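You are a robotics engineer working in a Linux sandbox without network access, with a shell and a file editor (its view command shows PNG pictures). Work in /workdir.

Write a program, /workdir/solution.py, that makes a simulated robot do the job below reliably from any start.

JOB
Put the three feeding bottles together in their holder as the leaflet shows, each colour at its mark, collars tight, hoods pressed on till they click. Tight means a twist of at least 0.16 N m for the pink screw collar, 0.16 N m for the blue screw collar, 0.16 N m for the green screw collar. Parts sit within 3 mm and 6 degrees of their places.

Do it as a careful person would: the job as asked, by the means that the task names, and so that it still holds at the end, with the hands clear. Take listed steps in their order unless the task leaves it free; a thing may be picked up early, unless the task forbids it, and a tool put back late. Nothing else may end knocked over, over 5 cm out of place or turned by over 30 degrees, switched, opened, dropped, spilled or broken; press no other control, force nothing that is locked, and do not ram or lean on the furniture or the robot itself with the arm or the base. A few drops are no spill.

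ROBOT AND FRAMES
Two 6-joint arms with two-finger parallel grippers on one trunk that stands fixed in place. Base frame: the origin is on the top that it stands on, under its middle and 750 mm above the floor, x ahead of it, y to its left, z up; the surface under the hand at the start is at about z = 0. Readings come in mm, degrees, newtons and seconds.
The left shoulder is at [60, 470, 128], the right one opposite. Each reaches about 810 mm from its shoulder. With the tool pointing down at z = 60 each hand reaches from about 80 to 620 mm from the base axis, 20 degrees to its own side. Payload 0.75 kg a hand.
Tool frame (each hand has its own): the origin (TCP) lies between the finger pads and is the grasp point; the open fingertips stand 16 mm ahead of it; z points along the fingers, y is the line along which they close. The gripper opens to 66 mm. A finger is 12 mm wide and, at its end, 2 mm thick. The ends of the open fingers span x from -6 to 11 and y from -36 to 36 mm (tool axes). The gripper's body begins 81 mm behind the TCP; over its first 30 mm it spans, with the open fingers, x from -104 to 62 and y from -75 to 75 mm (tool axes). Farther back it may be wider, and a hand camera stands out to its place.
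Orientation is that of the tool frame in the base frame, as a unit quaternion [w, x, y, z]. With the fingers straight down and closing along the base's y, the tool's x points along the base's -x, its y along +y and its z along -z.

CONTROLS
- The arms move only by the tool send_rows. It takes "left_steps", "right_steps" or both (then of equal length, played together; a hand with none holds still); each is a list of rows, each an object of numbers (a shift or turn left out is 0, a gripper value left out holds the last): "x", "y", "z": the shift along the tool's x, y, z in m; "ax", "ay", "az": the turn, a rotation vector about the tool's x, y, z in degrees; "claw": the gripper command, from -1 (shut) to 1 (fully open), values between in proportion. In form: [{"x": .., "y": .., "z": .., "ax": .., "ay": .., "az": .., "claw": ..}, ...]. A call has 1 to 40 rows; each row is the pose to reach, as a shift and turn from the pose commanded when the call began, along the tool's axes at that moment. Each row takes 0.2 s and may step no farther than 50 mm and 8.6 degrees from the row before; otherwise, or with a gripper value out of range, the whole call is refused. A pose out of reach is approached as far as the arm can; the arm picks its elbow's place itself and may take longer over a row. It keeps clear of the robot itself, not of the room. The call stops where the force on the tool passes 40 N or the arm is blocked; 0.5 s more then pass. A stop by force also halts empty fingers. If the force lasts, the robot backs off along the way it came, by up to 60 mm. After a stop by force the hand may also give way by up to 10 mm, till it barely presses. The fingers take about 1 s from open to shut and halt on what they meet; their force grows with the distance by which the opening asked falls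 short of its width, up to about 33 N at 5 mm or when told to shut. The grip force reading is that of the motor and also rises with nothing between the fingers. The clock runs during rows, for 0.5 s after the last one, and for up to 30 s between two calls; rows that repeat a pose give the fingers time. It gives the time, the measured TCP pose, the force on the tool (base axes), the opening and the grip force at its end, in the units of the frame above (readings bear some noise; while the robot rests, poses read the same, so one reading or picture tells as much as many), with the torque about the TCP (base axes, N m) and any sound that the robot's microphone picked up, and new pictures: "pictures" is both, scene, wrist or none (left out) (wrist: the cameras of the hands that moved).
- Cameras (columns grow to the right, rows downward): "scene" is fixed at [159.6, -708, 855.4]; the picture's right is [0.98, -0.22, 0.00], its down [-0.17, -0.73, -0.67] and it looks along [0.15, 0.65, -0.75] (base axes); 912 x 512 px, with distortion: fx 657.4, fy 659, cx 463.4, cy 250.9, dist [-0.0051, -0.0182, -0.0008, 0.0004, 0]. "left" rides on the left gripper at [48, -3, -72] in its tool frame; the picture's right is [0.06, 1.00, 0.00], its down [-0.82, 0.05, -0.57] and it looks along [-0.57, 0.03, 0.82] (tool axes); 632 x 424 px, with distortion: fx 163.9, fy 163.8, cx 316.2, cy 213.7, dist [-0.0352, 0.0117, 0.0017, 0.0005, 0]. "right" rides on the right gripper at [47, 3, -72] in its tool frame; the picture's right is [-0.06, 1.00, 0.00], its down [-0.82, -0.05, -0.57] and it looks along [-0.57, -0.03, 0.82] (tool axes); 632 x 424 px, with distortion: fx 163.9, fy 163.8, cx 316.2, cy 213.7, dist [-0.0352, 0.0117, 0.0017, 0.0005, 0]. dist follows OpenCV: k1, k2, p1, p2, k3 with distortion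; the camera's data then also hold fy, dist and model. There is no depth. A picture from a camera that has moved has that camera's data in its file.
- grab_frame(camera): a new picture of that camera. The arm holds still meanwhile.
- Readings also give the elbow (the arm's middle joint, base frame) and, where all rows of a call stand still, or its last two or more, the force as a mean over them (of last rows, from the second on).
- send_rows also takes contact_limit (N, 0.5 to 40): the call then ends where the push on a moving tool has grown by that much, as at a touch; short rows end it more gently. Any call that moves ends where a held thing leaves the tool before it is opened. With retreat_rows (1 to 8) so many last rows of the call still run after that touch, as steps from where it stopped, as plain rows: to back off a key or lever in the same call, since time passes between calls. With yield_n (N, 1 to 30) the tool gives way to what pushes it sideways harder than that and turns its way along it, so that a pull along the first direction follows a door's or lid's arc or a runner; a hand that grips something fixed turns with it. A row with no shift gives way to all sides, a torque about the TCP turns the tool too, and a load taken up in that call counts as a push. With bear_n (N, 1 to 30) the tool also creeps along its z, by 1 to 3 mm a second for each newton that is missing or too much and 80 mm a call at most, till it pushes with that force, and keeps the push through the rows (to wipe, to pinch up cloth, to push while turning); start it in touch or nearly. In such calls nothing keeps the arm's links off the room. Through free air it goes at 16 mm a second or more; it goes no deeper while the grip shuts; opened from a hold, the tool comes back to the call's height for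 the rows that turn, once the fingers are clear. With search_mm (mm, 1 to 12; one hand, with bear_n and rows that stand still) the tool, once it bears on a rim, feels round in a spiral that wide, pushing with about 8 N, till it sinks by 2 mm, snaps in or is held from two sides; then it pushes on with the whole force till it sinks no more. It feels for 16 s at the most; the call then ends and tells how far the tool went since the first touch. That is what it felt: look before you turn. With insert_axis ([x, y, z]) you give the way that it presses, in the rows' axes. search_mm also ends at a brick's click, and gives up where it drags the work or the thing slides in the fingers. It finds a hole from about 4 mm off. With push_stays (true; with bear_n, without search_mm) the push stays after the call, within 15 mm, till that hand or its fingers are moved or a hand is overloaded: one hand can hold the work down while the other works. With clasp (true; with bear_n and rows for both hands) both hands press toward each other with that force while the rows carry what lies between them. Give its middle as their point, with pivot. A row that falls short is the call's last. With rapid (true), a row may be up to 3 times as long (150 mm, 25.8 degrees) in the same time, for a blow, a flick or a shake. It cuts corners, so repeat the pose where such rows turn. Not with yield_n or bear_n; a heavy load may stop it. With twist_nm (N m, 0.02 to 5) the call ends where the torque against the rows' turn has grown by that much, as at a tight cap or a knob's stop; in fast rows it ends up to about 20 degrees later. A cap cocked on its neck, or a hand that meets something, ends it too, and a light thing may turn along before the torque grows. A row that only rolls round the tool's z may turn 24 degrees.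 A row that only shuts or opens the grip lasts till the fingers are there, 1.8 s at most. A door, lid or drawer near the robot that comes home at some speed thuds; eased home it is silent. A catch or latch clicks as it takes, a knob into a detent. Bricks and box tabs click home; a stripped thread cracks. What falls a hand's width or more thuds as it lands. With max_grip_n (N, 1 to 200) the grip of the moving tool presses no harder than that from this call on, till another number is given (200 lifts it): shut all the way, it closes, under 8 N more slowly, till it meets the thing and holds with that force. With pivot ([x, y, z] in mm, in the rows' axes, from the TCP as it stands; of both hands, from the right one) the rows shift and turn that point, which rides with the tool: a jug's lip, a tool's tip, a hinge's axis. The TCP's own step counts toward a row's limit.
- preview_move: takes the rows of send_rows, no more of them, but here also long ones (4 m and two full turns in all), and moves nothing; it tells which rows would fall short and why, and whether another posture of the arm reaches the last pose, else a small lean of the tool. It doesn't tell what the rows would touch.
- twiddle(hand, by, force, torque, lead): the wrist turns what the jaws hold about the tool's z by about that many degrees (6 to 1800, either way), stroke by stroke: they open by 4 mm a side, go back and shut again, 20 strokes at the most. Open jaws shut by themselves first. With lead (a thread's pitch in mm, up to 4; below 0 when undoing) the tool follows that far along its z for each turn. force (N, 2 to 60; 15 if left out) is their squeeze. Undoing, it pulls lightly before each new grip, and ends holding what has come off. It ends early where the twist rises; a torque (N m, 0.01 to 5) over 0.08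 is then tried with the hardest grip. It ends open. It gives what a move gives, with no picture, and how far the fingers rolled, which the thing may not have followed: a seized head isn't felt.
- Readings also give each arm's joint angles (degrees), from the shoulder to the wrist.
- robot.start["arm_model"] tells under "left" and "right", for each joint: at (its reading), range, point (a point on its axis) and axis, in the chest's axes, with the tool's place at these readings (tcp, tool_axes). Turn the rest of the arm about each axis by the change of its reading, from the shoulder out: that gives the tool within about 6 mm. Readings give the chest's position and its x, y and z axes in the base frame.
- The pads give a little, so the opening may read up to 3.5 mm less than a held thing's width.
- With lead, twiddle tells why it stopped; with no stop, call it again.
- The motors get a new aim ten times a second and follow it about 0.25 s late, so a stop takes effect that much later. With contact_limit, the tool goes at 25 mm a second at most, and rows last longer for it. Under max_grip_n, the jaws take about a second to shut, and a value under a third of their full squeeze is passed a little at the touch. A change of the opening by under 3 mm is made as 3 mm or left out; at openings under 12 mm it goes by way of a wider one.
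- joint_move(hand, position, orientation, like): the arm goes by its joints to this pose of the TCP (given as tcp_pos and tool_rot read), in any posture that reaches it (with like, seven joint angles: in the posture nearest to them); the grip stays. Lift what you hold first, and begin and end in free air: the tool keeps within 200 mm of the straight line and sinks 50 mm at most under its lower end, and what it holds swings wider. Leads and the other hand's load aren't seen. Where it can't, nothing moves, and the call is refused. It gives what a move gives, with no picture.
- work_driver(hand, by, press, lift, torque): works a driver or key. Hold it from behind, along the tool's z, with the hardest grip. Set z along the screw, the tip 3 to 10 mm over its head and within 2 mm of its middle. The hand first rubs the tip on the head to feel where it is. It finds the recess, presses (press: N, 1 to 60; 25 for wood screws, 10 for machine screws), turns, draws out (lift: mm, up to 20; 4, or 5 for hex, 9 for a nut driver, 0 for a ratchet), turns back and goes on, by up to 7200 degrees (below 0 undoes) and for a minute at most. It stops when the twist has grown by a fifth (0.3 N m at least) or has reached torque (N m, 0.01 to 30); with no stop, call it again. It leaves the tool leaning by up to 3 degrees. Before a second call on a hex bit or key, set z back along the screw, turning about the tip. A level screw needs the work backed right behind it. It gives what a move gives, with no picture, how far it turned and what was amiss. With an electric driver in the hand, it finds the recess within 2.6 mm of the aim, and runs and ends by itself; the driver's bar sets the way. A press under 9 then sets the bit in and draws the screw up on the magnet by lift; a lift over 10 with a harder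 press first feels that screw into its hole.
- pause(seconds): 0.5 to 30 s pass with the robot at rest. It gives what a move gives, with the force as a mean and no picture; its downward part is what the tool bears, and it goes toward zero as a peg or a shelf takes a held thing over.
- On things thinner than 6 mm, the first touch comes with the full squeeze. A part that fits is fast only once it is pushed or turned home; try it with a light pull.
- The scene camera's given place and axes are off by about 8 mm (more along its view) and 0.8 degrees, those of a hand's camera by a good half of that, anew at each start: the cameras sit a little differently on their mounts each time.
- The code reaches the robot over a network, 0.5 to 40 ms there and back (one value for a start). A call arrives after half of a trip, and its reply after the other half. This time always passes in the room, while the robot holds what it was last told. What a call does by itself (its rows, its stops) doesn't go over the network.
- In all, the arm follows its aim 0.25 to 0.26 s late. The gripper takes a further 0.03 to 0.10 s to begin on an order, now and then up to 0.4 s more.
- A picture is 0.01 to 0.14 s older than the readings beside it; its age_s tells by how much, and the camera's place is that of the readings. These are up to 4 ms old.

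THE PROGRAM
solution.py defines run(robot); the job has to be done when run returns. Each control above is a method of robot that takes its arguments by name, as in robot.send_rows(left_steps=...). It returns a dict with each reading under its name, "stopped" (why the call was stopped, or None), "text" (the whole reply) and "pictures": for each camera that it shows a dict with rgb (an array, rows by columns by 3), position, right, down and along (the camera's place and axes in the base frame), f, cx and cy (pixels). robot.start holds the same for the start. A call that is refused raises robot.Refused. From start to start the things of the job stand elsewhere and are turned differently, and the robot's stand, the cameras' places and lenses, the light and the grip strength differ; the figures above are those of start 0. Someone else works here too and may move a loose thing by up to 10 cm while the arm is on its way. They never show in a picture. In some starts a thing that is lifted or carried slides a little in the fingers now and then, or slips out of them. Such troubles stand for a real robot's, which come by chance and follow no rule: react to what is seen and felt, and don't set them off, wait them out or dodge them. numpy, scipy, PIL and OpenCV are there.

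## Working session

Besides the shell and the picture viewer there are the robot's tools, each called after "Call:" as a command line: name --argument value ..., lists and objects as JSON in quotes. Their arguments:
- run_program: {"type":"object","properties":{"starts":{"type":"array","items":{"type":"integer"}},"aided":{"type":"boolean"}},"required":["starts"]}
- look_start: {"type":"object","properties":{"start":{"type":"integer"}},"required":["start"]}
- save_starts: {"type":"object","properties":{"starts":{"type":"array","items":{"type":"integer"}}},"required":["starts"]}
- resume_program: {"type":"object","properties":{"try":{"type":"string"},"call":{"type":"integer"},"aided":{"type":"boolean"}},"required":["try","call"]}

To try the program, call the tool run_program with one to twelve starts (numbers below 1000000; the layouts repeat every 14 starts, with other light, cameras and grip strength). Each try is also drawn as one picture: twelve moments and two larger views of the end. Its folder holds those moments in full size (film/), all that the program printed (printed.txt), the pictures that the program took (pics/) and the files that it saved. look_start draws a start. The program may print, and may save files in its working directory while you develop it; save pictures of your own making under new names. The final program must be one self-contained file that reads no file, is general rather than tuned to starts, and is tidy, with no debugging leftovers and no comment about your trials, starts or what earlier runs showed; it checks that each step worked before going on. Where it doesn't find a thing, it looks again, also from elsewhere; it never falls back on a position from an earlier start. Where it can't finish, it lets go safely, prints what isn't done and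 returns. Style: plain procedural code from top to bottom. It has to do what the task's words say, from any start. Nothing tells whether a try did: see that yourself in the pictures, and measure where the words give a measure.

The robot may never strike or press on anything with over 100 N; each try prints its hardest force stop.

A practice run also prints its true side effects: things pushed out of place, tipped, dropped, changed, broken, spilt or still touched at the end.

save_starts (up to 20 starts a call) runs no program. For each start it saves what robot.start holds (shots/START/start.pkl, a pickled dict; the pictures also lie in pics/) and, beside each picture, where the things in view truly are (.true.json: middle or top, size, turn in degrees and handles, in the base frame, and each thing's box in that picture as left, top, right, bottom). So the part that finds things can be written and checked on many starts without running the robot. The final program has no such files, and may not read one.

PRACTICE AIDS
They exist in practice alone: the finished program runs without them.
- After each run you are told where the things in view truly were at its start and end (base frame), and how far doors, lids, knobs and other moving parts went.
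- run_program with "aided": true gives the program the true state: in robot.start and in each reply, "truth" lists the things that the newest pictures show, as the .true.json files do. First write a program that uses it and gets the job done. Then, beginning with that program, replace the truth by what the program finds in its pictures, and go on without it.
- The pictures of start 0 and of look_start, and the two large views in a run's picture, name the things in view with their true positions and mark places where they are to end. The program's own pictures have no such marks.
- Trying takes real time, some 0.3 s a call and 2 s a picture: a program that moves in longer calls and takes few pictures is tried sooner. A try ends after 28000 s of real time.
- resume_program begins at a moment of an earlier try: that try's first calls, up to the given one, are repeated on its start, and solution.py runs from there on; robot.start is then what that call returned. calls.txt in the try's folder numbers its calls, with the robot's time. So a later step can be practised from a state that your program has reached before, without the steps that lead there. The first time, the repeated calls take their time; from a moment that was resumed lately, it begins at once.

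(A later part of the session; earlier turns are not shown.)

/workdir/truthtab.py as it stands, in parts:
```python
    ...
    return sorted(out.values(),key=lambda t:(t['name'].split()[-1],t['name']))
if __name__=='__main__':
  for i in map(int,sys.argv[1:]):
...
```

View /workdir/view/leaf.png

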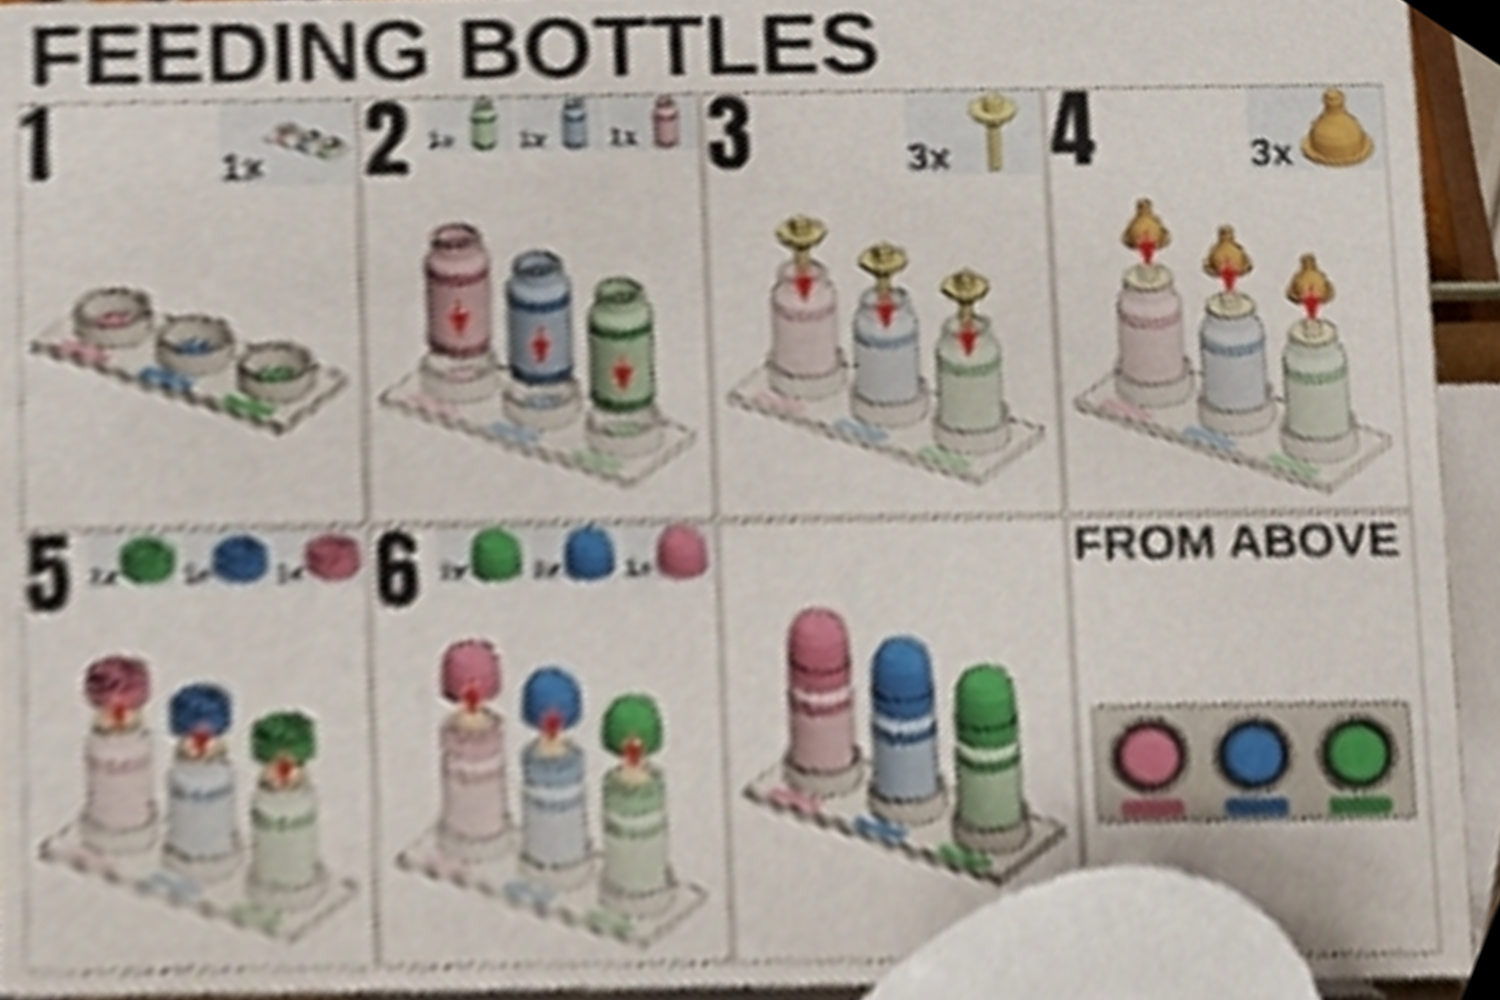

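View /workdir/view/crop.png

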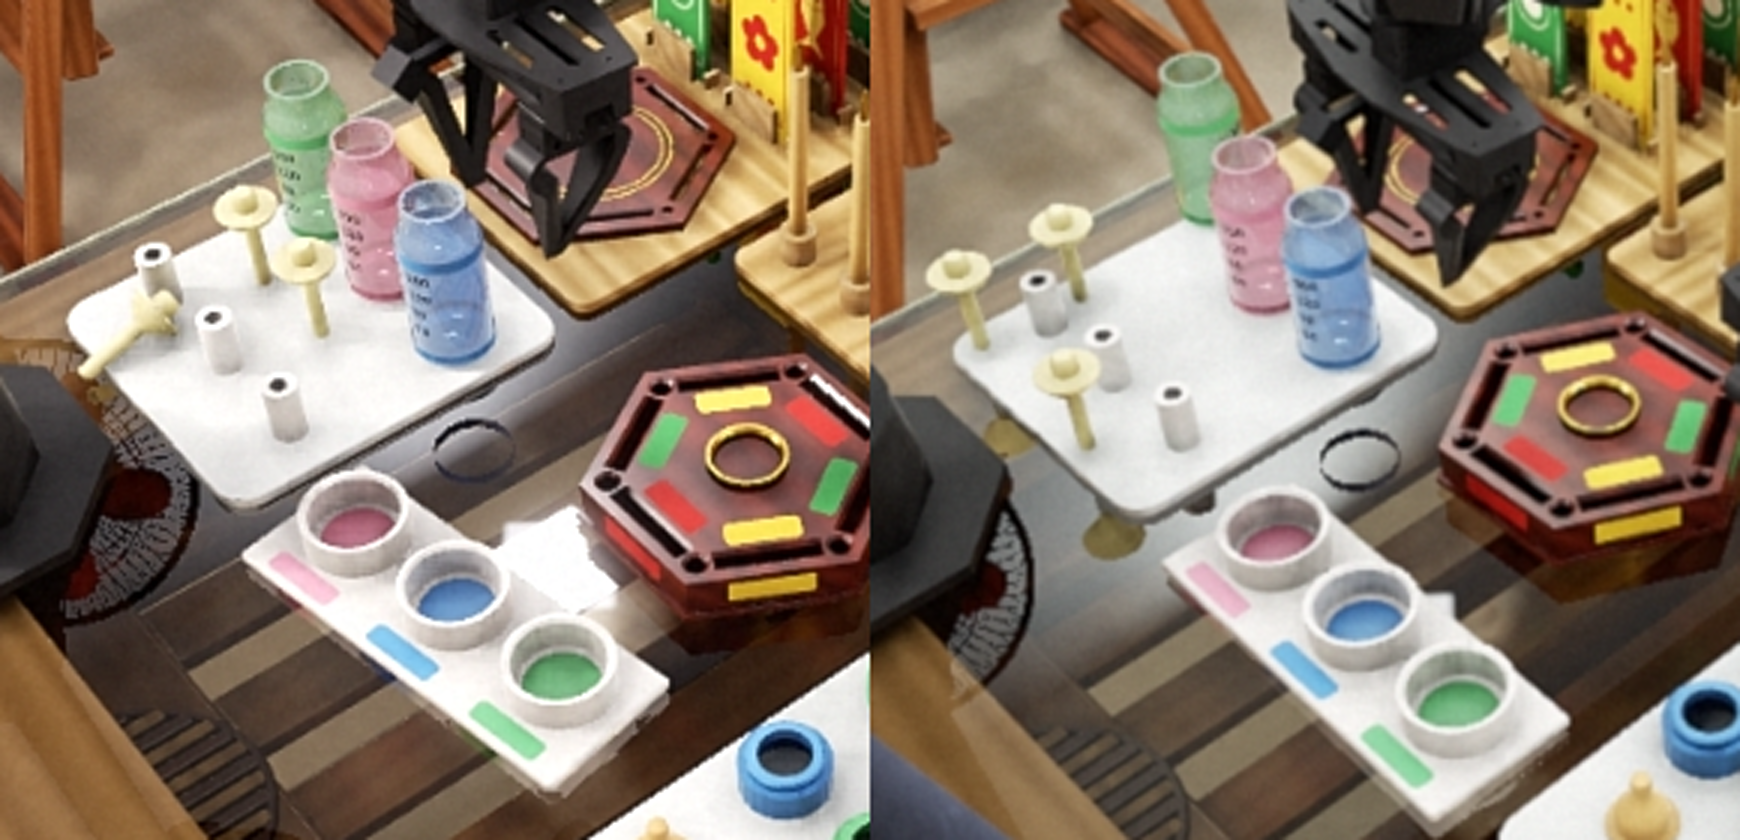

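Call:
look_start --start 6

```text
time: 0.0
left_tcp_pos: [329.9, 124.1, 214.2]
left_tool_rot: [-0.004, 0.003, 1.0, 0.006]
left_force: [0.8, -0.5, -0.1]
left_moment: [0.0, 0.01, -0.01]
left_grip_width: 65.9
left_gripper_force: 0.1
left_joint angles: [52.0, 16.5, 0.0, 70.6, 0.0, 93.9, 51.7]
left_elbow: [148.1, 357.8, 399.0]
right_tcp_pos: [394.9, -470.5, 208.8]
right_tool_rot: [-0.007, 0.0, 1.0, 0.001]
right_force: [0.6, -0.3, -0.8]
right_moment: [0.0, 0.0, -0.02]
right_grip_width: 65.9
right_gripper_force: 0.1
right_joint angles: [-0.1, -3.9, 0.0, 98.3, 0.1, 86.5, -0.2]
right_elbow: [99.0, -470.0, 431.1]
chest position: [0.0, -0.1, 127.8]
chest axes: [[1.0, 0.0, 0.0], [0.0, 1.0, 0.0], [0.0, 0.0, 1.0]]
pictures: runs/002_start6/pics/000_scene.png, runs/002_start6/pics/000_right.png, runs/002_start6/pics/000_left.png
```

View /workdir/runs/002_start6/pics/000_scene.png

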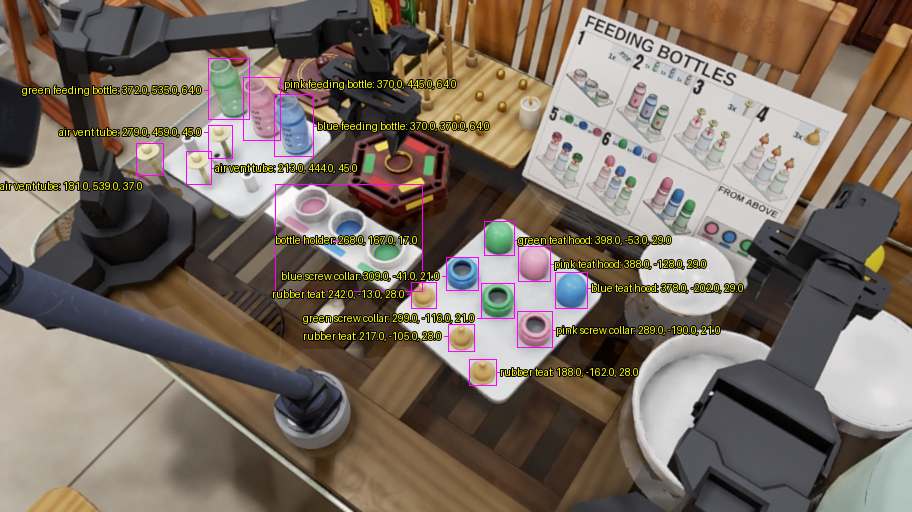

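```bash
cd /workdir && ls -R runs pics; cat shots/3/pics/000_left.true.json; python3 -c "
import cv2, numpy as np
ims=[cv2.imread(f'shots/{i}/pics/000_{c}.png') for i in (3,6) for c in ('left','right')]
cv2.imwrite('view/w.png',cv2.resize(np.vstack([np.hstack(ims[:2]),np.hstack(ims[2:])]),None,fx=1.4,fy=1.4,interpolation=cv2.INTER_CUBIC))
"
```

```text
pics:

runs:
002_start6

runs/002_start6:
pics

runs/002_start6/pics:
000_left.json
000_left.png
000_right.json
000_right.png
000_scene.json
000_scene.png
{"time_s": 0.0, "things": [{"name": "bottle holder", "centre": [242.0, 186.0, 17.0], "size": [250.0, 94.0, 33.0], "yaw": -81.0, "tilt": 0, "foot_top_z": [0.0, 33.0], "box": [260, 48, 412, 133]}, {"name": "pink feeding bottle", "centre": [370.0, 445.0, 64.0], "size": [52.0, 52.0, 112.0], "yaw": -90.0, "tilt": 0, "foot_top_z": [8.0, 120.0], "box": [437, 161, 503, 206]}, {"name": "air vent tube", "centre": [309.0, 429.0, 45.0], "size": [39.0, 39.0, 74.0], "yaw": 81.0, "tilt": 0, "foot_top_z": [8.0, 82.0], "box": [450, 136, 490, 162]}, {"name": "rubber teat", "centre": [232.0, -20.0, 28.0], "size": [38.0, 38.0, 39.0], "yaw": -90.0, "tilt": 0, "foot_top_z": [8.0, 47.0], "box": [204, 70, 231, 98]}, {"name": "blue feeding bottle", "centre": [370.0, 370.0, 64.0], "size": [52.0, 52.0, 112.0], "yaw": -90.0, "tilt": 0, "foot_top_z": [8.0, 120.0], "box": [400, 159, 456, 204]}, {"name": "air vent tube", "centre": [307.0, 494.0, 45.0], "size": [39.0, 39.0, 74.0], "yaw": 106.0, "tilt": 0, "foot_top_z": [8.0, 82.0], "box": [489, 138, 531, 163]}, {"name": "rubber teat", "centre": [226.0, -78.0, 28.0], "size": [38.0, 38.0, 39.0], "yaw": -79.0, "tilt": 0, "foot_top_z": [8.0, 47.0], "box": [166, 64, 198, 93]}, {"name": "green feeding bottle", "centre": [370.0, 520.0, 64.0], "size": [52.0,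 52.0, 112.0], "yaw": -90.0, "tilt": 0, "foot_top_z": [8.0, 120.0], "box": [468, 163, 553, 209]}, {"name": "air vent tube", "centre": [211.0, 493.0, 20.0], "size": [39.0, 39.0, 74.0], "yaw": 89.0, "tilt": 73, "foot_top_z": [-13.0, 52.0], "box": [504, 47, 547, 109]}, {"name": "rubber teat", "centre": [214.0, -203.0, 28.0], "size": [38.0, 38.0, 39.0], "yaw": 161.0, "tilt": 0, "foot_top_z": [8.0, 47.0], "box": [76, 47, 126, 82]}, {"name": "pink screw collar", "centre": [303.0, -185.0, 21.0], "size": [49.0, 49.0, 25.0], "yaw": 100.0, "tilt": 0, "foot_top_z": [8.0, 33.0], "box": [127, 111, 165, 141]}, {"name": "pink teat hood", "centre": [405.0, -95.0, 29.0], "size": [48.0, 48.0, 42.0], "yaw": -90.0, "tilt": 0, "foot_top_z": [8.0, 51.0], "box": [190, 164, 219, 187]}, {"name": "blue screw collar", "centre": [315.0, -20.0, 21.0], "size": [49.0, 49.0, 25.0], "yaw": -90.0, "tilt": 0, "foot_top_z": [8.0, 33.0], "box": [212, 120, 243, 150]}, {"name": "blue teat hood", "centre": [405.0, -170.0, 29.0], "size": [48.0, 48.0, 42.0], "yaw": -90.0, "tilt": 0, "foot_top_z": [8.0, 51.0], "box": [157, 164, 189, 187]}, {"name": "green screw collar", "centre": [315.0, -95.0, 21.0], "size": [49.0, 49.0, 25.0], "yaw": -90.0, "tilt": 0, "foot_top_z": [8.0, 33.0], "box": [175, 119, 208, 149]}, {"name": "green teat hood", "centre": [405.0, -20.0, 29.0], "size": [48.0, 48.0, 42.0], "yaw": -90.0, "tilt": 0, "foot_top_z": [8.0, 51.0], "box": [224, 166, 250, 182]}]}
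```

View /workdir/view/w.png

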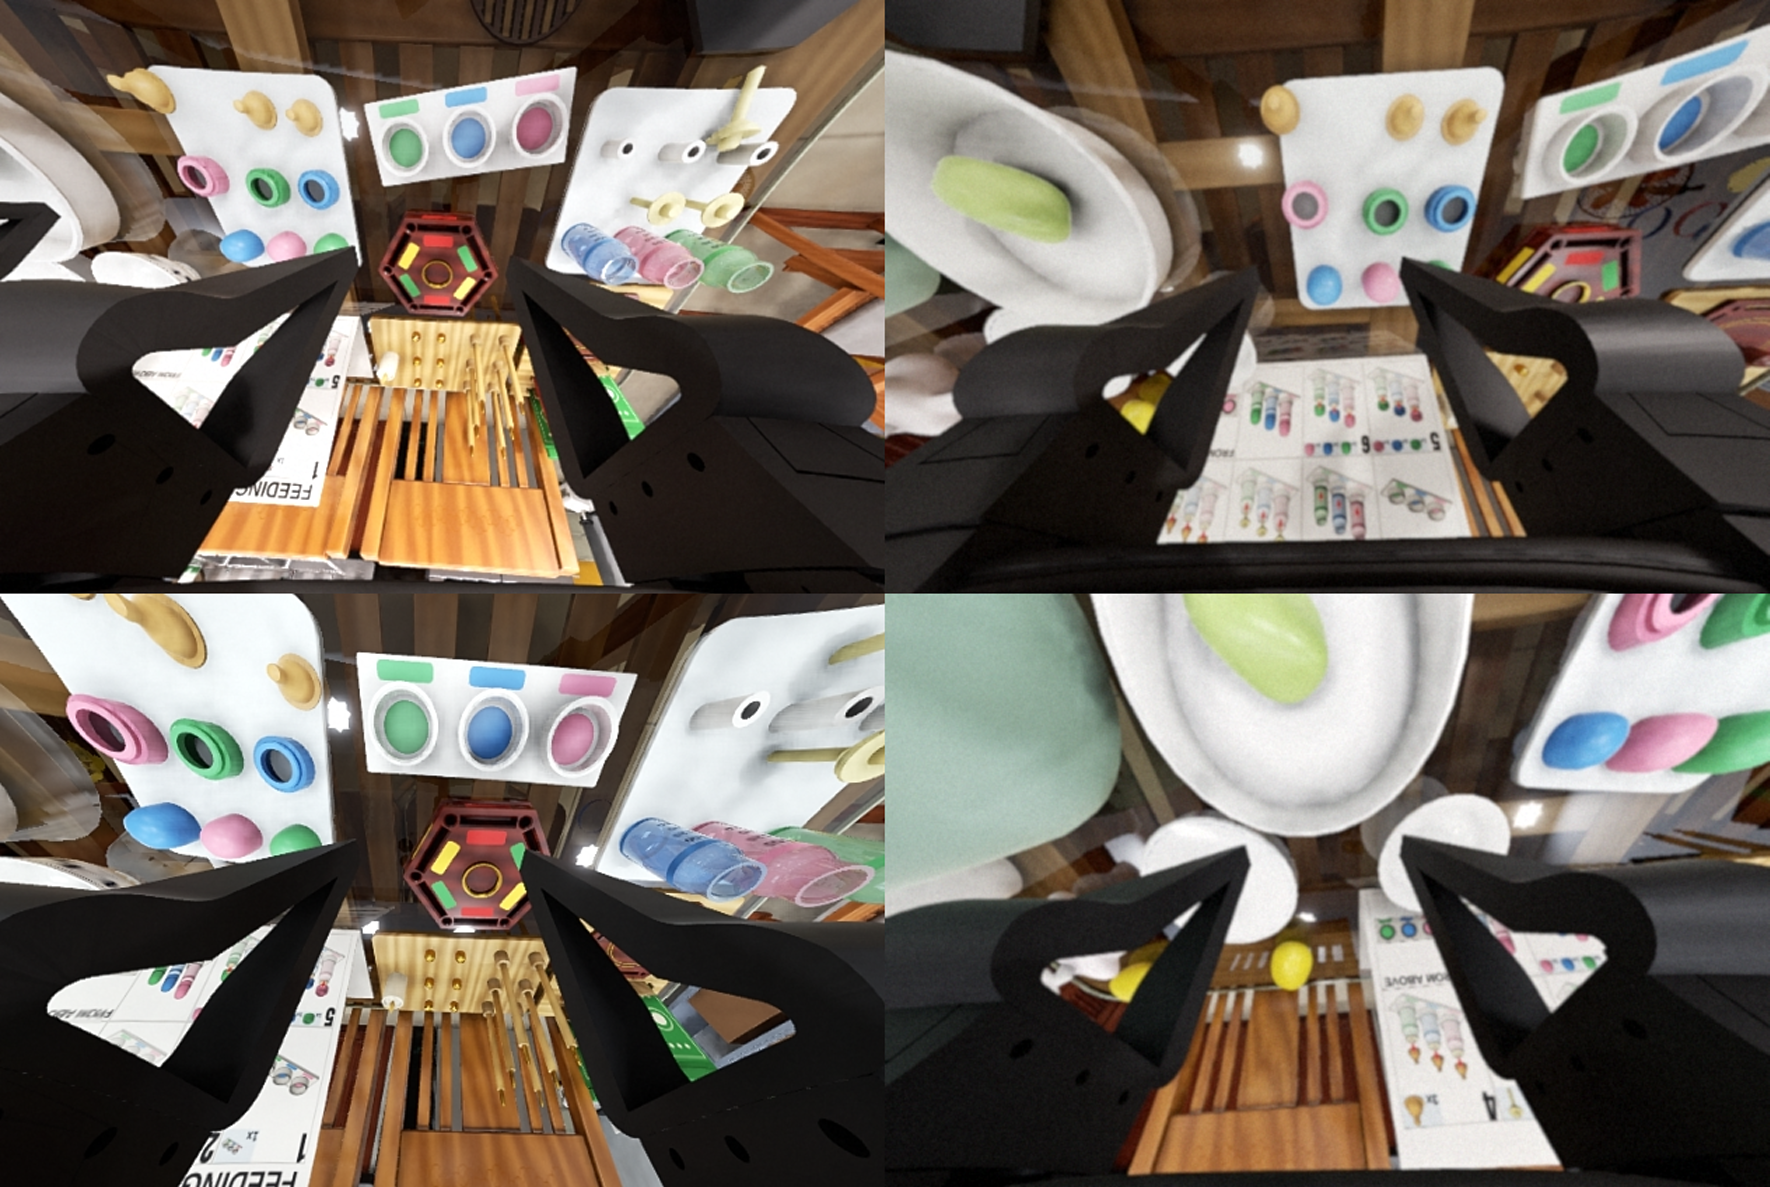

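```bash
cd /workdir && cat > kin0.py <<'EOF'
import pickle, numpy as np
from scipy.spatial.transform import Rotation as Rot
np.set_printoptions(precision=2,suppress=True)
for st in (0,6):
  s=pickle.load(open(f'shots/{st}/start.pkl','rb'))
  for h in ('left','right'):
    m=s['arm_model'][h]
    P=np.array(m['point']);A=np.array(m['axis']);tcp=np.array(m['tcp']);T=np.array(m['tool_axes']).T
    for j in range(6,-1,-1):
        if j==2: continue
        R=Rot.from_rotvec(A[j]/np.linalg.norm(A[j])*np.radians(-m['at'][j])).as_matrix()
        for k in range(j+1,7):
            P[k]=P[j]+R@(P[k]-P[j]);A[k]=R@A[k]
        tcp=P[j]+R@(tcp-P[j]);T=R@T
    print(st,h);print(np.hstack([P,A]));print(tcp);print(T)
EOF
python3 kin0.py
cat > solution.py <<'EOF'
import numpy as np, os, sys, time
def run(robot):
    print(os.getcwd(), sys.version, os.listdir('.'), os.path.exists('/workdir/kin0.py'), os.cpu_count())
    print([a for a in dir(robot) if not a.startswith('_')])
    print(robot.start['truth'][:2])
    r = robot.preview_move(left_steps=[{'x': 0.0}, {'y': -0.3}])
    print({k: v for k, v in r.items() if k != 'pictures'})
    t = time.time()
    r = robot.send_rows(left_steps=[{'x': 0.02}, {'x': 0.04}, {'x': 0.06}], pictures='wrist')
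    print(time.time() - t)
    print({k: v for k, v in r.items() if k not in ('pictures', 'truth')})
    for k in range(3):
        t = time.time()
        r = robot.pause(seconds=0.5)
        print(time.time() - t, r['left_tcp_pos'], r['left_tool_rot'], r['left_force'], r['time'])
    t = time.time()
    r = robot.grab_frame(camera='left')
    print(time.time() - t, list(r.keys()), r['text'])
    t = time.time()
    r = robot.send_rows(left_steps=[{'x': -0.002 * k} for k in range(1, 31)])
    print(time.time() - t, r['left_tcp_pos'], r['left_tool_rot'], r['left_force'], r['time'])
EOF
```

```text
0 left
[[ 60.   470.   -48.     0.     0.    -1.  ]
 [ 60.   470.     0.    -0.     1.     0.  ]
 [ 60.   470.     0.     0.     0.     0.  ]
 [119.49 470.01 300.03  -0.     1.    -0.  ]
 [119.46 470.01 500.02  -0.     0.    -1.  ]
 [119.51 470.01 600.07  -0.     1.     0.  ]
 [119.52 469.98 704.79  -0.     0.    -1.  ]]
[119.45 470.01 799.81]
[[ 1.  0. -0.]
 [-0.  1. -0.]
 [ 0.  0.  1.]]
0 right
[[  60.   -470.    -48.      0.      0.      1.  ]
 [  60.   -470.      0.     -0.      1.      0.  ]
 [  60.   -470.      0.      0.      0.      0.  ]
 [ 119.55 -469.96  300.03   -0.      1.      0.  ]
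 [ 119.6  -470.01  500.08   -0.      0.      1.  ]
 [ 119.56 -469.95  600.06   -0.      1.     -0.  ]
 [ 119.58 -469.99  704.77    0.     -0.      1.  ]]
[ 119.46 -470.04  799.78]
[[ 1. -0. -0.]
 [ 0.  1. -0.]
 [ 0.  0.  1.]]
6 left
[[ 60.   470.   -48.     0.     0.    -1.  ]
 [ 60.   470.    -0.     0.     1.     0.  ]
 [ 60.   470.    -0.     0.     0.     0.  ]
 [119.46 469.98 300.07   0.     1.     0.  ]
 [119.48 470.03 500.1    0.    -0.    -1.  ]
 [119.54 469.98 600.12   0.     1.     0.  ]
 [119.59 469.97 704.84  -0.    -0.    -1.  ]]
[119.52 469.93 799.85]
[[ 1.  0. -0.]
 [-0.  1.  0.]
 [ 0. -0.  1.]]
6 right
[[  60.   -470.    -48.      0.      0.      1.  ]
 [  60.   -470.      0.     -0.      1.      0.  ]
 [  60.   -470.      0.      0.      0.      0.  ]
 [ 119.55 -470.    300.03   -0.      1.     -0.  ]
 [ 119.51 -470.03  500.01    0.     -0.      1.  ]
 [ 119.59 -469.99  600.01   -0.      1.      0.  ]
 [ 119.59 -470.03  704.72   -0.     -0.      1.  ]]
[ 119.43 -470.05  799.73]
[[ 1. -0. -0.]
 [ 0.  1. -0.]
 [ 0. -0.  1.]]
```

Call:
run_program --starts '[6]' --aided true

```text
start 6: the program ran to its end; ended at 11 s after 7 calls; force stops 0; side effects: none; picture: runs/003_start6/film.png
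truly, at the start (base frame, mm): bottle holder middle [268.0, 167.0, 17.0], turned -91.0 degrees; pink feeding bottle middle [370.0, 445.0, 64.0], turned -90.0 degrees; air vent tube middle [213.0, 444.0, 45.0], turned -15.0 degrees; rubber teat middle [242.0, -13.0, 28.0], turned 48.0 degrees; blue feeding bottle middle [370.0, 370.0, 64.0], turned -90.0 degrees; air vent tube middle [279.0, 459.0, 45.0], turned -75.0 degrees; rubber teat middle [217.0, -105.0, 28.0], turned -98.0 degrees; green feeding bottle middle [372.0, 535.0, 64.0], turned 128.0 degrees; air vent tube middle [181.0, 539.0, 37.0], turned -58.0 degrees; rubber teat middle [188.0, -162.0, 28.0], turned -109.0 degrees; pink screw collar middle [289.0, -190.0, 21.0], turned -98.0 degrees; pink teat hood middle [388.0, -128.0, 29.0], turned -98.0 degrees; blue screw collar middle [309.0, -41.0, 21.0], turned -98.0 degrees; blue teat hood middle [378.0, -202.0, 29.0], turned -98.0 degrees; green screw collar middle [299.0, -116.0, 21.0], turned -98.0 degrees; green teat hood middle [398.0, -53.0, 29.0], turned -98.0 degrees
truly, at the end (base frame, mm): bottle holder middle [268.0, 167.0, 17.0], turned -91.0 degrees; pink feeding bottle middle [370.0, 445.0, 64.0], turned -90.0 degrees; air vent tube middle [213.0, 444.0, 45.0], turned -15.0 degrees; rubber teat middle [242.0, -13.0, 28.0], turned 48.0 degrees; blue feeding bottle middle [370.0, 370.0, 64.0], turned -90.0 degrees; air vent tube middle [279.0, 459.0, 45.0], turned -75.0 degrees; rubber teat middle [217.0, -105.0, 28.0], turned -98.0 degrees; green feeding bottle middle [372.0, 535.0, 64.0], turned 128.0 degrees; air vent tube middle [181.0, 539.0, 37.0], turned -58.0 degrees; rubber teat middle [188.0, -162.0, 28.0], turned -109.0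 degrees; pink screw collar middle [289.0, -190.0, 21.0], turned -98.0 degrees; pink teat hood middle [388.0, -128.0, 29.0], turned -98.0 degrees; blue screw collar middle [309.0, -41.0, 21.0], turned -98.0 degrees; blue teat hood middle [378.0, -202.0, 29.0], turned -98.0 degrees; green screw collar middle [299.0, -116.0, 21.0], turned -98.0 degrees; green teat hood middle [398.0, -53.0, 29.0], turned -98.0 degrees
'foot_top_z': [8.0, 33.0]}, {'name': 'blue teat hood', 'centre': [378.0, -202.0, 29.0], 'size': [48.0, 48.0, 42.0], 'yaw': -98.0, 'tilt': 0, 'foot_top_z': [8.0, 51.0]}, {'name': 'green screw collar', 'centre': [299.0, -116.0, 21.0], 'size': [49.0, 49.0, 25.0], 'yaw': -98.0, 'tilt': 0, 'foot_top_z': [8.0, 33.0]}, {'name': 'green teat hood', 'centre': [398.0, -53.0, 29.0], 'size': [48.0, 48.0, 42.0], 'yaw': -98.0, 'tilt': 0, 'foot_top_z': [8.0, 51.0]}]}
2.0128095149993896
{'stopped': None, 'text': "time: 1.3\nleft_tcp_pos: [273.1, 124.0, 208.9]\nleft_tool_rot: [-0.008, 0.004, 1.0, 0.013]\nleft_force: [3.7, -6.3, 2.7]\nleft_moment: [0.08, 0.09, -0.03]\nleft_grip_width: 65.9\nleft_gripper_force: 0.1\nleft_joint angles: [58.4, 10.4, 0.0, 80.3, 0.0, 91.1, 57.9]\nleft_elbow: [118.9, 374.0, 412.1]\nright_tcp_pos: [394.9, -470.4, 208.8]\nright_tool_rot: [-0.007, 0.0, 1.0, 0.001]\nright_force: [0.6, 1.0, 1.4]\nright_moment: [-0.07, 0.13, 0.01]\nright_grip_width: 65.9\nright_gripper_force: 0.0\nright_joint angles: [-0.1, -3.9, 0.0, 98.3, 0.1, 86.5, -0.2]\nright_elbow: [99.0, -470.0, 431.1]\nleft joints allow a turn about the tool's z of: [230.0, -110.0]\nchest position: [0.0, -0.1, 127.8]\nchest axes: [[1.0, 0.0, 0.0], [0.0, 1.0, 0.0], [0.0, 0.0, 1.0]]", 'time': 1.3, 'left_tcp_pos': [273.1, 124.0, 208.9], 'left_tool_rot': [-0.008, 0.004, 1.0, 0.013], 'left_force': [3.7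, -6.3, 2.7], 'left_moment': [0.08, 0.09, -0.03], 'left_grip_width': 65.9, 'left_gripper_force': 0.1, 'left_joint angles': [58.4, 10.4, 0.0, 80.3, 0.0, 91.1, 57.9], 'left_elbow': [118.9, 374.0, 412.1], 'right_tcp_pos': [394.9, -470.4, 208.8], 'right_tool_rot': [-0.007, 0.0, 1.0, 0.001], 'right_force': [0.6, 1.0, 1.4], 'right_moment': [-0.07, 0.13, 0.01], 'right_grip_width': 65.9, 'right_gripper_force': 0.0, 'right_joint angles': [-0.1, -3.9, 0.0, 98.3, 0.1, 86.5, -0.2], 'right_elbow': [99.0, -470.0, 431.1], "left joints allow a turn about the tool's z of": [230.0, -110.0], 'chest position': [0.0, -0.1, 127.8], 'chest axes': [[1.0, 0.0, 0.0], [0.0, 1.0, 0.0], [0.0, 0.0, 1.0]]}
1.0353813171386719 [272.8, 124.5, 209.0] [-0.008, 0.004, 1.0, 0.013] [3.9, -4.9, 1.4] 2.4
0.9809513092041016 [272.7, 124.5, 209.1] [-0.008, 0.004, 1.0, 0.013] [2.1, -4.0, 0.9] 3.4
0.9458122253417969 [272.4, 124.3, 209.2] [-0.008, 0.004, 1.0, 0.013] [3.2, -4.6, 0.7] 4.4
0.6770870685577393 ['stopped', 'text', 'taken', 'truth', 'pictures'] taken
5.71981954574585 [328.0, 125.0, 215.7] [-0.004, 0.002, 1.0, 0.006] [-4.5, 5.7, -3.1] 11.0
```

```bash
cd /workdir && ls -R runs/003_start6 | head -40; cut -c1-900 runs/003_start6/printed.txt | head -5; cat runs/003_start6/calls.txt | cut -c1-300
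```

```text
runs/003_start6:
calls.txt
film
film.png
pics
printed.txt
solution.py

runs/003_start6/film:
00_0s.png
01_0s.png
02_0s.png
03_11s.png
04_11s.png
05_11s.png
06_11s.png
07_11s.png
08_11s.png
09_11s.png
10_11s.png
11_11s.png

runs/003_start6/pics:
000_left.json
000_left.png
000_right.json
000_right.png
000_scene.json
000_scene.png
002_left.json
002_left.png
006_left.json
006_left.png
/workdir/runs/003_start6 3.13.15 (main, Aug  5 2026, 12:25:43) [GCC 15.3.0] ['.link', 'solution.py', 'printed.txt', 'pics'] True 2
['Refused', 'start']
[{'name': 'bottle holder', 'centre': [268.0, 167.0, 17.0], 'size': [250.0, 94.0, 33.0], 'yaw': -91.0, 'tilt': 0, 'foot_top_z': [0.0, 33.0]}, {'name': 'pink feeding bottle', 'centre': [370.0, 445.0, 64.0], 'size': [52.0, 52.0, 112.0], 'yaw': -90.0, 'tilt': 0, 'foot_top_z': [8.0, 120.0]}]
{'stopped': None, 'text': 'left hand would fall short: row 2 (row 2: the arm is stretched; short by 187.0 mm and 0.0 degrees; no clear posture reaches the last pose from here)', 'left hand would fall short': 'row 2 (row 2: the arm is stretched; short by 187.0 mm and 0.0 degrees; no clear posture reaches the last pose from here)', 'truth': [{'name': 'bottle holder', 'centre': [268.0, 167.0, 17.0], 'size': [250.0, 94.0, 33.0], 'yaw': -91.0, 'tilt': 0, 'foot_top_z': [0.0, 33.0]}, {'name': 'pink feeding bottle', 'centre': [370.0, 445.0, 64.0], 'size': [52.0, 52.0, 112.0], 'yaw': -90.0, 'tilt': 0, 'foot_top_z': [8.0, 120.0]}, {'name': 'air vent tube', 'centre': [213.0, 444.0, 45.0], 'size': [39.0, 39.0, 74.0], 'yaw': -15.0, 'tilt': 0, 'foot_top_z': [8.0, 82.0]}, {'name': 'rubber teat', 'centre': [242.0, -13.0, 28.0], 'size': [38.0, 38.0, 39.0], 'yaw': 48.0, 'tilt': 0, 'foot_top_z': [8.0, 47.0
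2.0128095149993896
1 0.1 s preview_move
2 1.3 s send_rows
3 2.4 s pause
4 3.4 s pause
5 4.4 s pause
6 4.5 s grab_frame
7 11.0 s send_rows
```

```bash
cd /workdir && cat > dev0.py <<'EOF'
"""Early development helpers: motion and logging."""
import numpy as np, pickle
from scipy.spatial.transform import Rotation as Rot
LOG=[]
CMD={}
LAST={}
DOWN=np.array([[-1.,0,0],[0,1,0],[0,0,-1]])
def quat(q): return Rot.from_quat([q[1],q[2],q[3],q[0]]).as_matrix()
def rv(v): return Rot.from_rotvec(np.asarray(v,float),degrees=True).as_matrix()
def down(yaw=0,tilt=(0,0,0)): return rv(tilt)@rv([0,0,yaw])@DOWN
def note(r,kind,**kw):
    d={k:v for k,v in r.items() if k not in('pictures','text')}
    d['pics']={c:{k:v for k,v in p.items() if k!='rgb'} for c,p in (r.get('pictures') or {}).items()}
    d['kind']=kind; d['n']=len(LOG); d.update(kw)
    d['cmd']={h:(p.copy(),R.copy()) for h,(p,R) in CMD.items()}
    LOG.append(d)
    if 'left_tcp_pos' in r: LAST.update(r)
    return r
def begin(robot,exact=True):
    for h in('left','right'):
        CMD[h]=(np.array(robot.start[h+'_tcp_pos'],float),DOWN.copy() if exact else quat(robot.start[h+'_tool_rot']))
    note(robot.start,'start')
def save():
    pickle.dump(LOG,open('log.pkl','wb'))
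def rows_to(h,p,R,step=30,turn=8,claw=None):
    p0,R0=CMD[h]
    d=R0.T@(np.asarray(p,float)-p0); w=Rot.from_matrix(R0.T@R).as_rotvec(degrees=True)
    n=int(max(1,np.ceil(np.linalg.norm(d)/step),np.ceil(np.linalg.norm(w)/turn)))
    rows=[]
    for k in range(1,n+1):
        f=k/n
        row=dict(zip(('x','y','z','ax','ay','az'),[float(v) for v in np.r_[d*f/1000,w*f]]))
        if claw is not None: row['claw']=claw
        rows.append(row)
    return rows
def go(robot,h,p,R,step=30,turn=8,claw=None,pictures=None,hold=0,**kw):
    rows=rows_to(h,p,R,step,turn,claw); rows+= [rows[-1]]*hold
    if pictures: kw['pictures']=pictures
    r=robot.send_rows(**{h+'_steps':rows},**kw)
    CMD[h]=(np.array(p,float),R.copy())
    if r['stopped']:
        print('stopped',r['stopped']); CMD[h]=(np.array(r[h+'_tcp_pos'],float),quat(r[h+'_tool_rot']))
    return note(r,'go',hand=h)
def snap(robot,c):
    return note(robot.grab_frame(camera=c),'snap')
EOF
cat > solution.py <<'EOF'
import sys; sys.path.insert(0,'/workdir')
from dev0 import *
def run(robot):
    begin(robot)
    rng=np.random.default_rng(1)
    # right arm over its mat
    for p,yaw,t in [((330,-130,200),0,(0,0,0)),((330,-130,130),0,(0,0,0)),((300,-116,80),0,(0,0,0)),((299,-116,52),0,(0,0,0)),((299,-116,80),0,(0,0,0)),((388,-128,90),0,(0,0,0)),((388,-128,66),0,(0,0,0)),((330,-128,90),0,(0,0,0)),((217,-105,90),0,(0,0,0)),((217,-105,62),0,(0,0,0)),
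                    ((170,-105,70),0,(0,0,0)),((150,-105,35),0,(0,-25,0)),((170,-105,120),0,(0,0,0)),((300,-116,110),60,(0,0,0)),((300,-116,110),120,(0,0,0)),((300,-116,110),180,(0,0,0)),((300,-200,200),90,(0,0,0)),((330,-330,220),0,(0,0,0))]:
        go(robot,'right',p,down(yaw,t),hold=1); snap(robot,'right')
    for p,yaw,t in [((300,167,200),0,(0,0,0)),((290,167,130),0,(0,0,0)),((275,167,70),0,(0,0,0)),((275,167,160),0,(0,0,0)),((300,370,190),0,(0,0,0)),((330,445,200),0,(0,0,0)),((370,370,160),0,(0,0,0)),((370,370,140),0,(0,0,0)),((320,370,150),0,(0,0,0)),((279,459,130),0,(0,0,0)),((279,459,102),0,(0,0,0)),((213,444,120),0,(0,0,0)),((220,450,200),0,(0,0,0)),((260,350,180),0,(0,0,0))]:
        go(robot,'left',p,down(yaw,t),hold=1); snap(robot,'left')
    for k in range(40):
        p=np.array([rng.uniform(220,360),rng.uniform(20,330),rng.uniform(150,240)])
        if np.hypot(p[0]-60,p[1]-470)>530: p[1]+=40
        go(robot,'left',p,down(rng.uniform(-130,40),rng.uniform(-8,8,3)),hold=1); snap(robot,'left')
        if k%10==0: snap(robot,'scene')
    save()
EOF
```

```text
(no output)
```

Call:
run_program --starts '[6]' --aided true

```text
start 6: the program ran to its end; ended at 156 s after 148 calls; force stops 0; side effects: none; picture: runs/004_start6/film.png
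truly, at the start (base frame, mm): bottle holder middle [268.0, 167.0, 17.0], turned -91.0 degrees; pink feeding bottle middle [370.0, 445.0, 64.0], turned -90.0 degrees; air vent tube middle [213.0, 444.0, 45.0], turned -15.0 degrees; rubber teat middle [242.0, -13.0, 28.0], turned 48.0 degrees; blue feeding bottle middle [370.0, 370.0, 64.0], turned -90.0 degrees; air vent tube middle [279.0, 459.0, 45.0], turned -75.0 degrees; rubber teat middle [217.0, -105.0, 28.0], turned -98.0 degrees; green feeding bottle middle [372.0, 535.0, 64.0], turned 128.0 degrees; air vent tube middle [181.0, 539.0, 37.0], turned -58.0 degrees; rubber teat middle [188.0, -162.0, 28.0], turned -109.0 degrees; pink screw collar middle [289.0, -190.0, 21.0], turned -98.0 degrees; pink teat hood middle [388.0, -128.0, 29.0], turned -98.0 degrees; blue screw collar middle [309.0, -41.0, 21.0], turned -98.0 degrees; blue teat hood middle [378.0, -202.0, 29.0], turned -98.0 degrees; green screw collar middle [299.0, -116.0, 21.0], turned -98.0 degrees; green teat hood middle [398.0, -53.0, 29.0], turned -98.0 degrees
truly, at the end (base frame, mm): bottle holder middle [268.0, 167.0, 17.0], turned -91.0 degrees; pink feeding bottle middle [370.0, 445.0, 64.0], turned -90.0 degrees; air vent tube middle [213.0, 444.0, 45.0], turned -15.0 degrees; rubber teat middle [242.0, -13.0, 28.0], turned 48.0 degrees; blue feeding bottle middle [370.0, 370.0, 64.0], turned -90.0 degrees; air vent tube middle [279.0, 459.0, 45.0], turned -75.0 degrees; rubber teat middle [217.0, -105.0, 28.0], turned -98.0 degrees; green feeding bottle middle [372.0, 535.0, 64.0], turned 128.0 degrees; air vent tube middle [181.0, 539.0, 37.0], turned -58.0 degrees; rubber teat middle [188.0, -162.0, 28.0], turned -109.0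 degrees; pink screw collar middle [289.0, -190.0, 21.0], turned -98.0 degrees; pink teat hood middle [388.0, -128.0, 29.0], turned -98.0 degrees; blue screw collar middle [309.0, -41.0, 21.0], turned -98.0 degrees; blue teat hood middle [378.0, -202.0, 29.0], turned -98.0 degrees; green screw collar middle [299.0, -116.0, 21.0], turned -98.0 degrees; green teat hood middle [398.0, -53.0, 29.0], turned -98.0 degrees
```

```bash
cd /workdir && ls runs/004_start6/pics/*.png | xargs -n1 basename | tr '\n' ' '; cat > sheet.py <<'EOF'
import cv2, numpy as np, sys
def sheet(ims,cols,scale=1.0,out='view/s.png',labels=None):
    ims=[cv2.resize(i,None,fx=scale,fy=scale,interpolation=cv2.INTER_CUBIC if scale>1 else cv2.INTER_AREA) if scale!=1 else i.copy() for i in ims]
    h=max(i.shape[0] for i in ims); w=max(i.shape[1] for i in ims)
    rows=(len(ims)+cols-1)//cols
    S=np.zeros((rows*h,cols*w,3),np.uint8)
    for k,i in enumerate(ims):
        if labels: cv2.putText(i,str(labels[k]),(3,14),cv2.FONT_HERSHEY_SIMPLEX,0.5,(0,255,255),1,cv2.LINE_AA)
        S[k//cols*h:k//cols*h+i.shape[0],k%cols*w:k%cols*w+i.shape[1]]=i
    cv2.imwrite(out,S)
if __name__=='__main__':
    import glob
    run=sys.argv[1]; cols=int(sys.argv[2]); scale=float(sys.argv[3]); crop=[int(v) for v in sys.argv[4].split(',')]
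    fs=[]
    for n in sys.argv[5:]:
        fs+=sorted(glob.glob(f'runs/{run}*/pics/{int(n):03d}_*.png'))
    ims=[cv2.imread(f) for f in fs]
    if len(crop)==4: ims=[i[crop[1]:crop[3],crop[0]:crop[2]] for i in ims]
    sheet(ims,cols,scale,labels=[f.split('/')[-1][:-4] for f in fs])
EOF
python3 sheet.py 004 4 1.5 166,0,466,260 4 6 8 12 14 16 18 20 22 24 28 32
```

```text
000_left.png 000_right.png 000_scene.png 002_right.png 004_right.png 007_right.png 009_right.png 011_right.png 013_right.png 015_right.png 018_right.png 020_right.png 022_right.png 024_right.png 027_right.png 029_right.png 031_right.png 034_right.png 036_right.png 039_right.png 041_right.png 043_left.png 046_left.png 048_left.png 050_left.png 052_left.png 055_left.png 057_left.png 059_left.png 062_left.png 064_left.png 066_left.png 068_left.png 071_left.png 073_left.png 075_left.png 076_scene.png 078_left.png 080_left.png 083_left.png 085_left.png 088_left.png 090_left.png 092_left.png 095_left.png 097_left.png 099_left.png 100_scene.png 102_left.png 104_left.png 107_left.png 109_left.png 111_left.png 114_left.png 116_left.png 119_left.png 121_left.png 123_left.png 124_scene.png 126_left.png 129_left.png 131_left.png 133_left.png 136_left.png 138_left.png 140_left.png 143_left.png 145_left.png 147_left.png 148_scene.png 150_left.png 152_left.png 155_left.png 157_left.png 159_left.png 162_left.png 164_left.png 166_left.png 168_left.png 
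```

View /workdir/view/s.png

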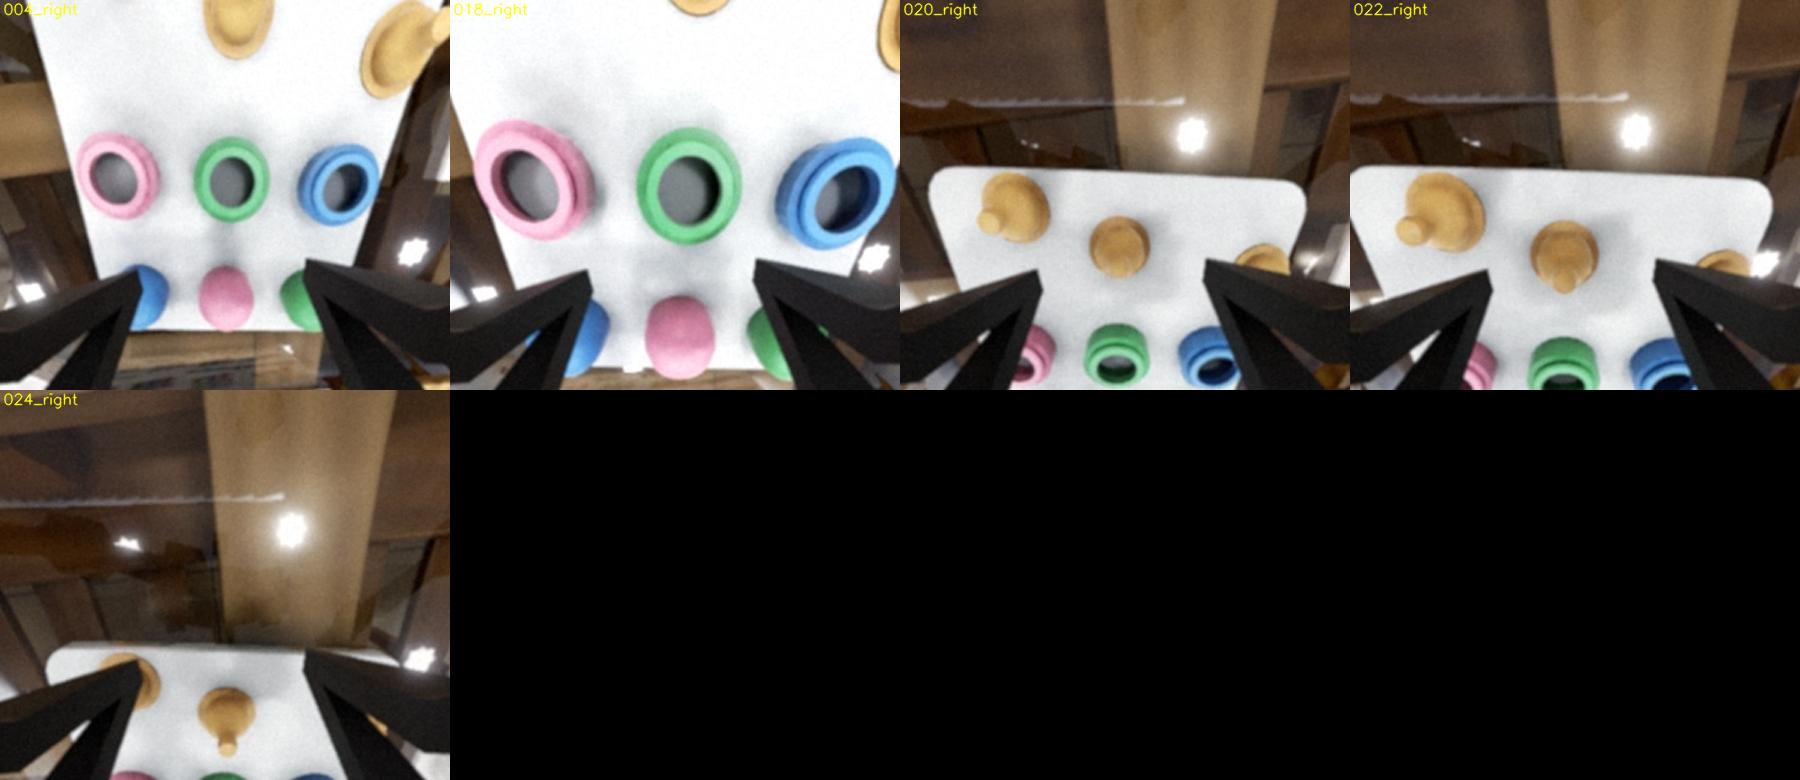

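```bash
cd /workdir && python3 sheet.py 004 3 1.45 106,0,526,270 43 46 48 52 55 57 59 62 64 66 68 71
```

```text
(no output)
```

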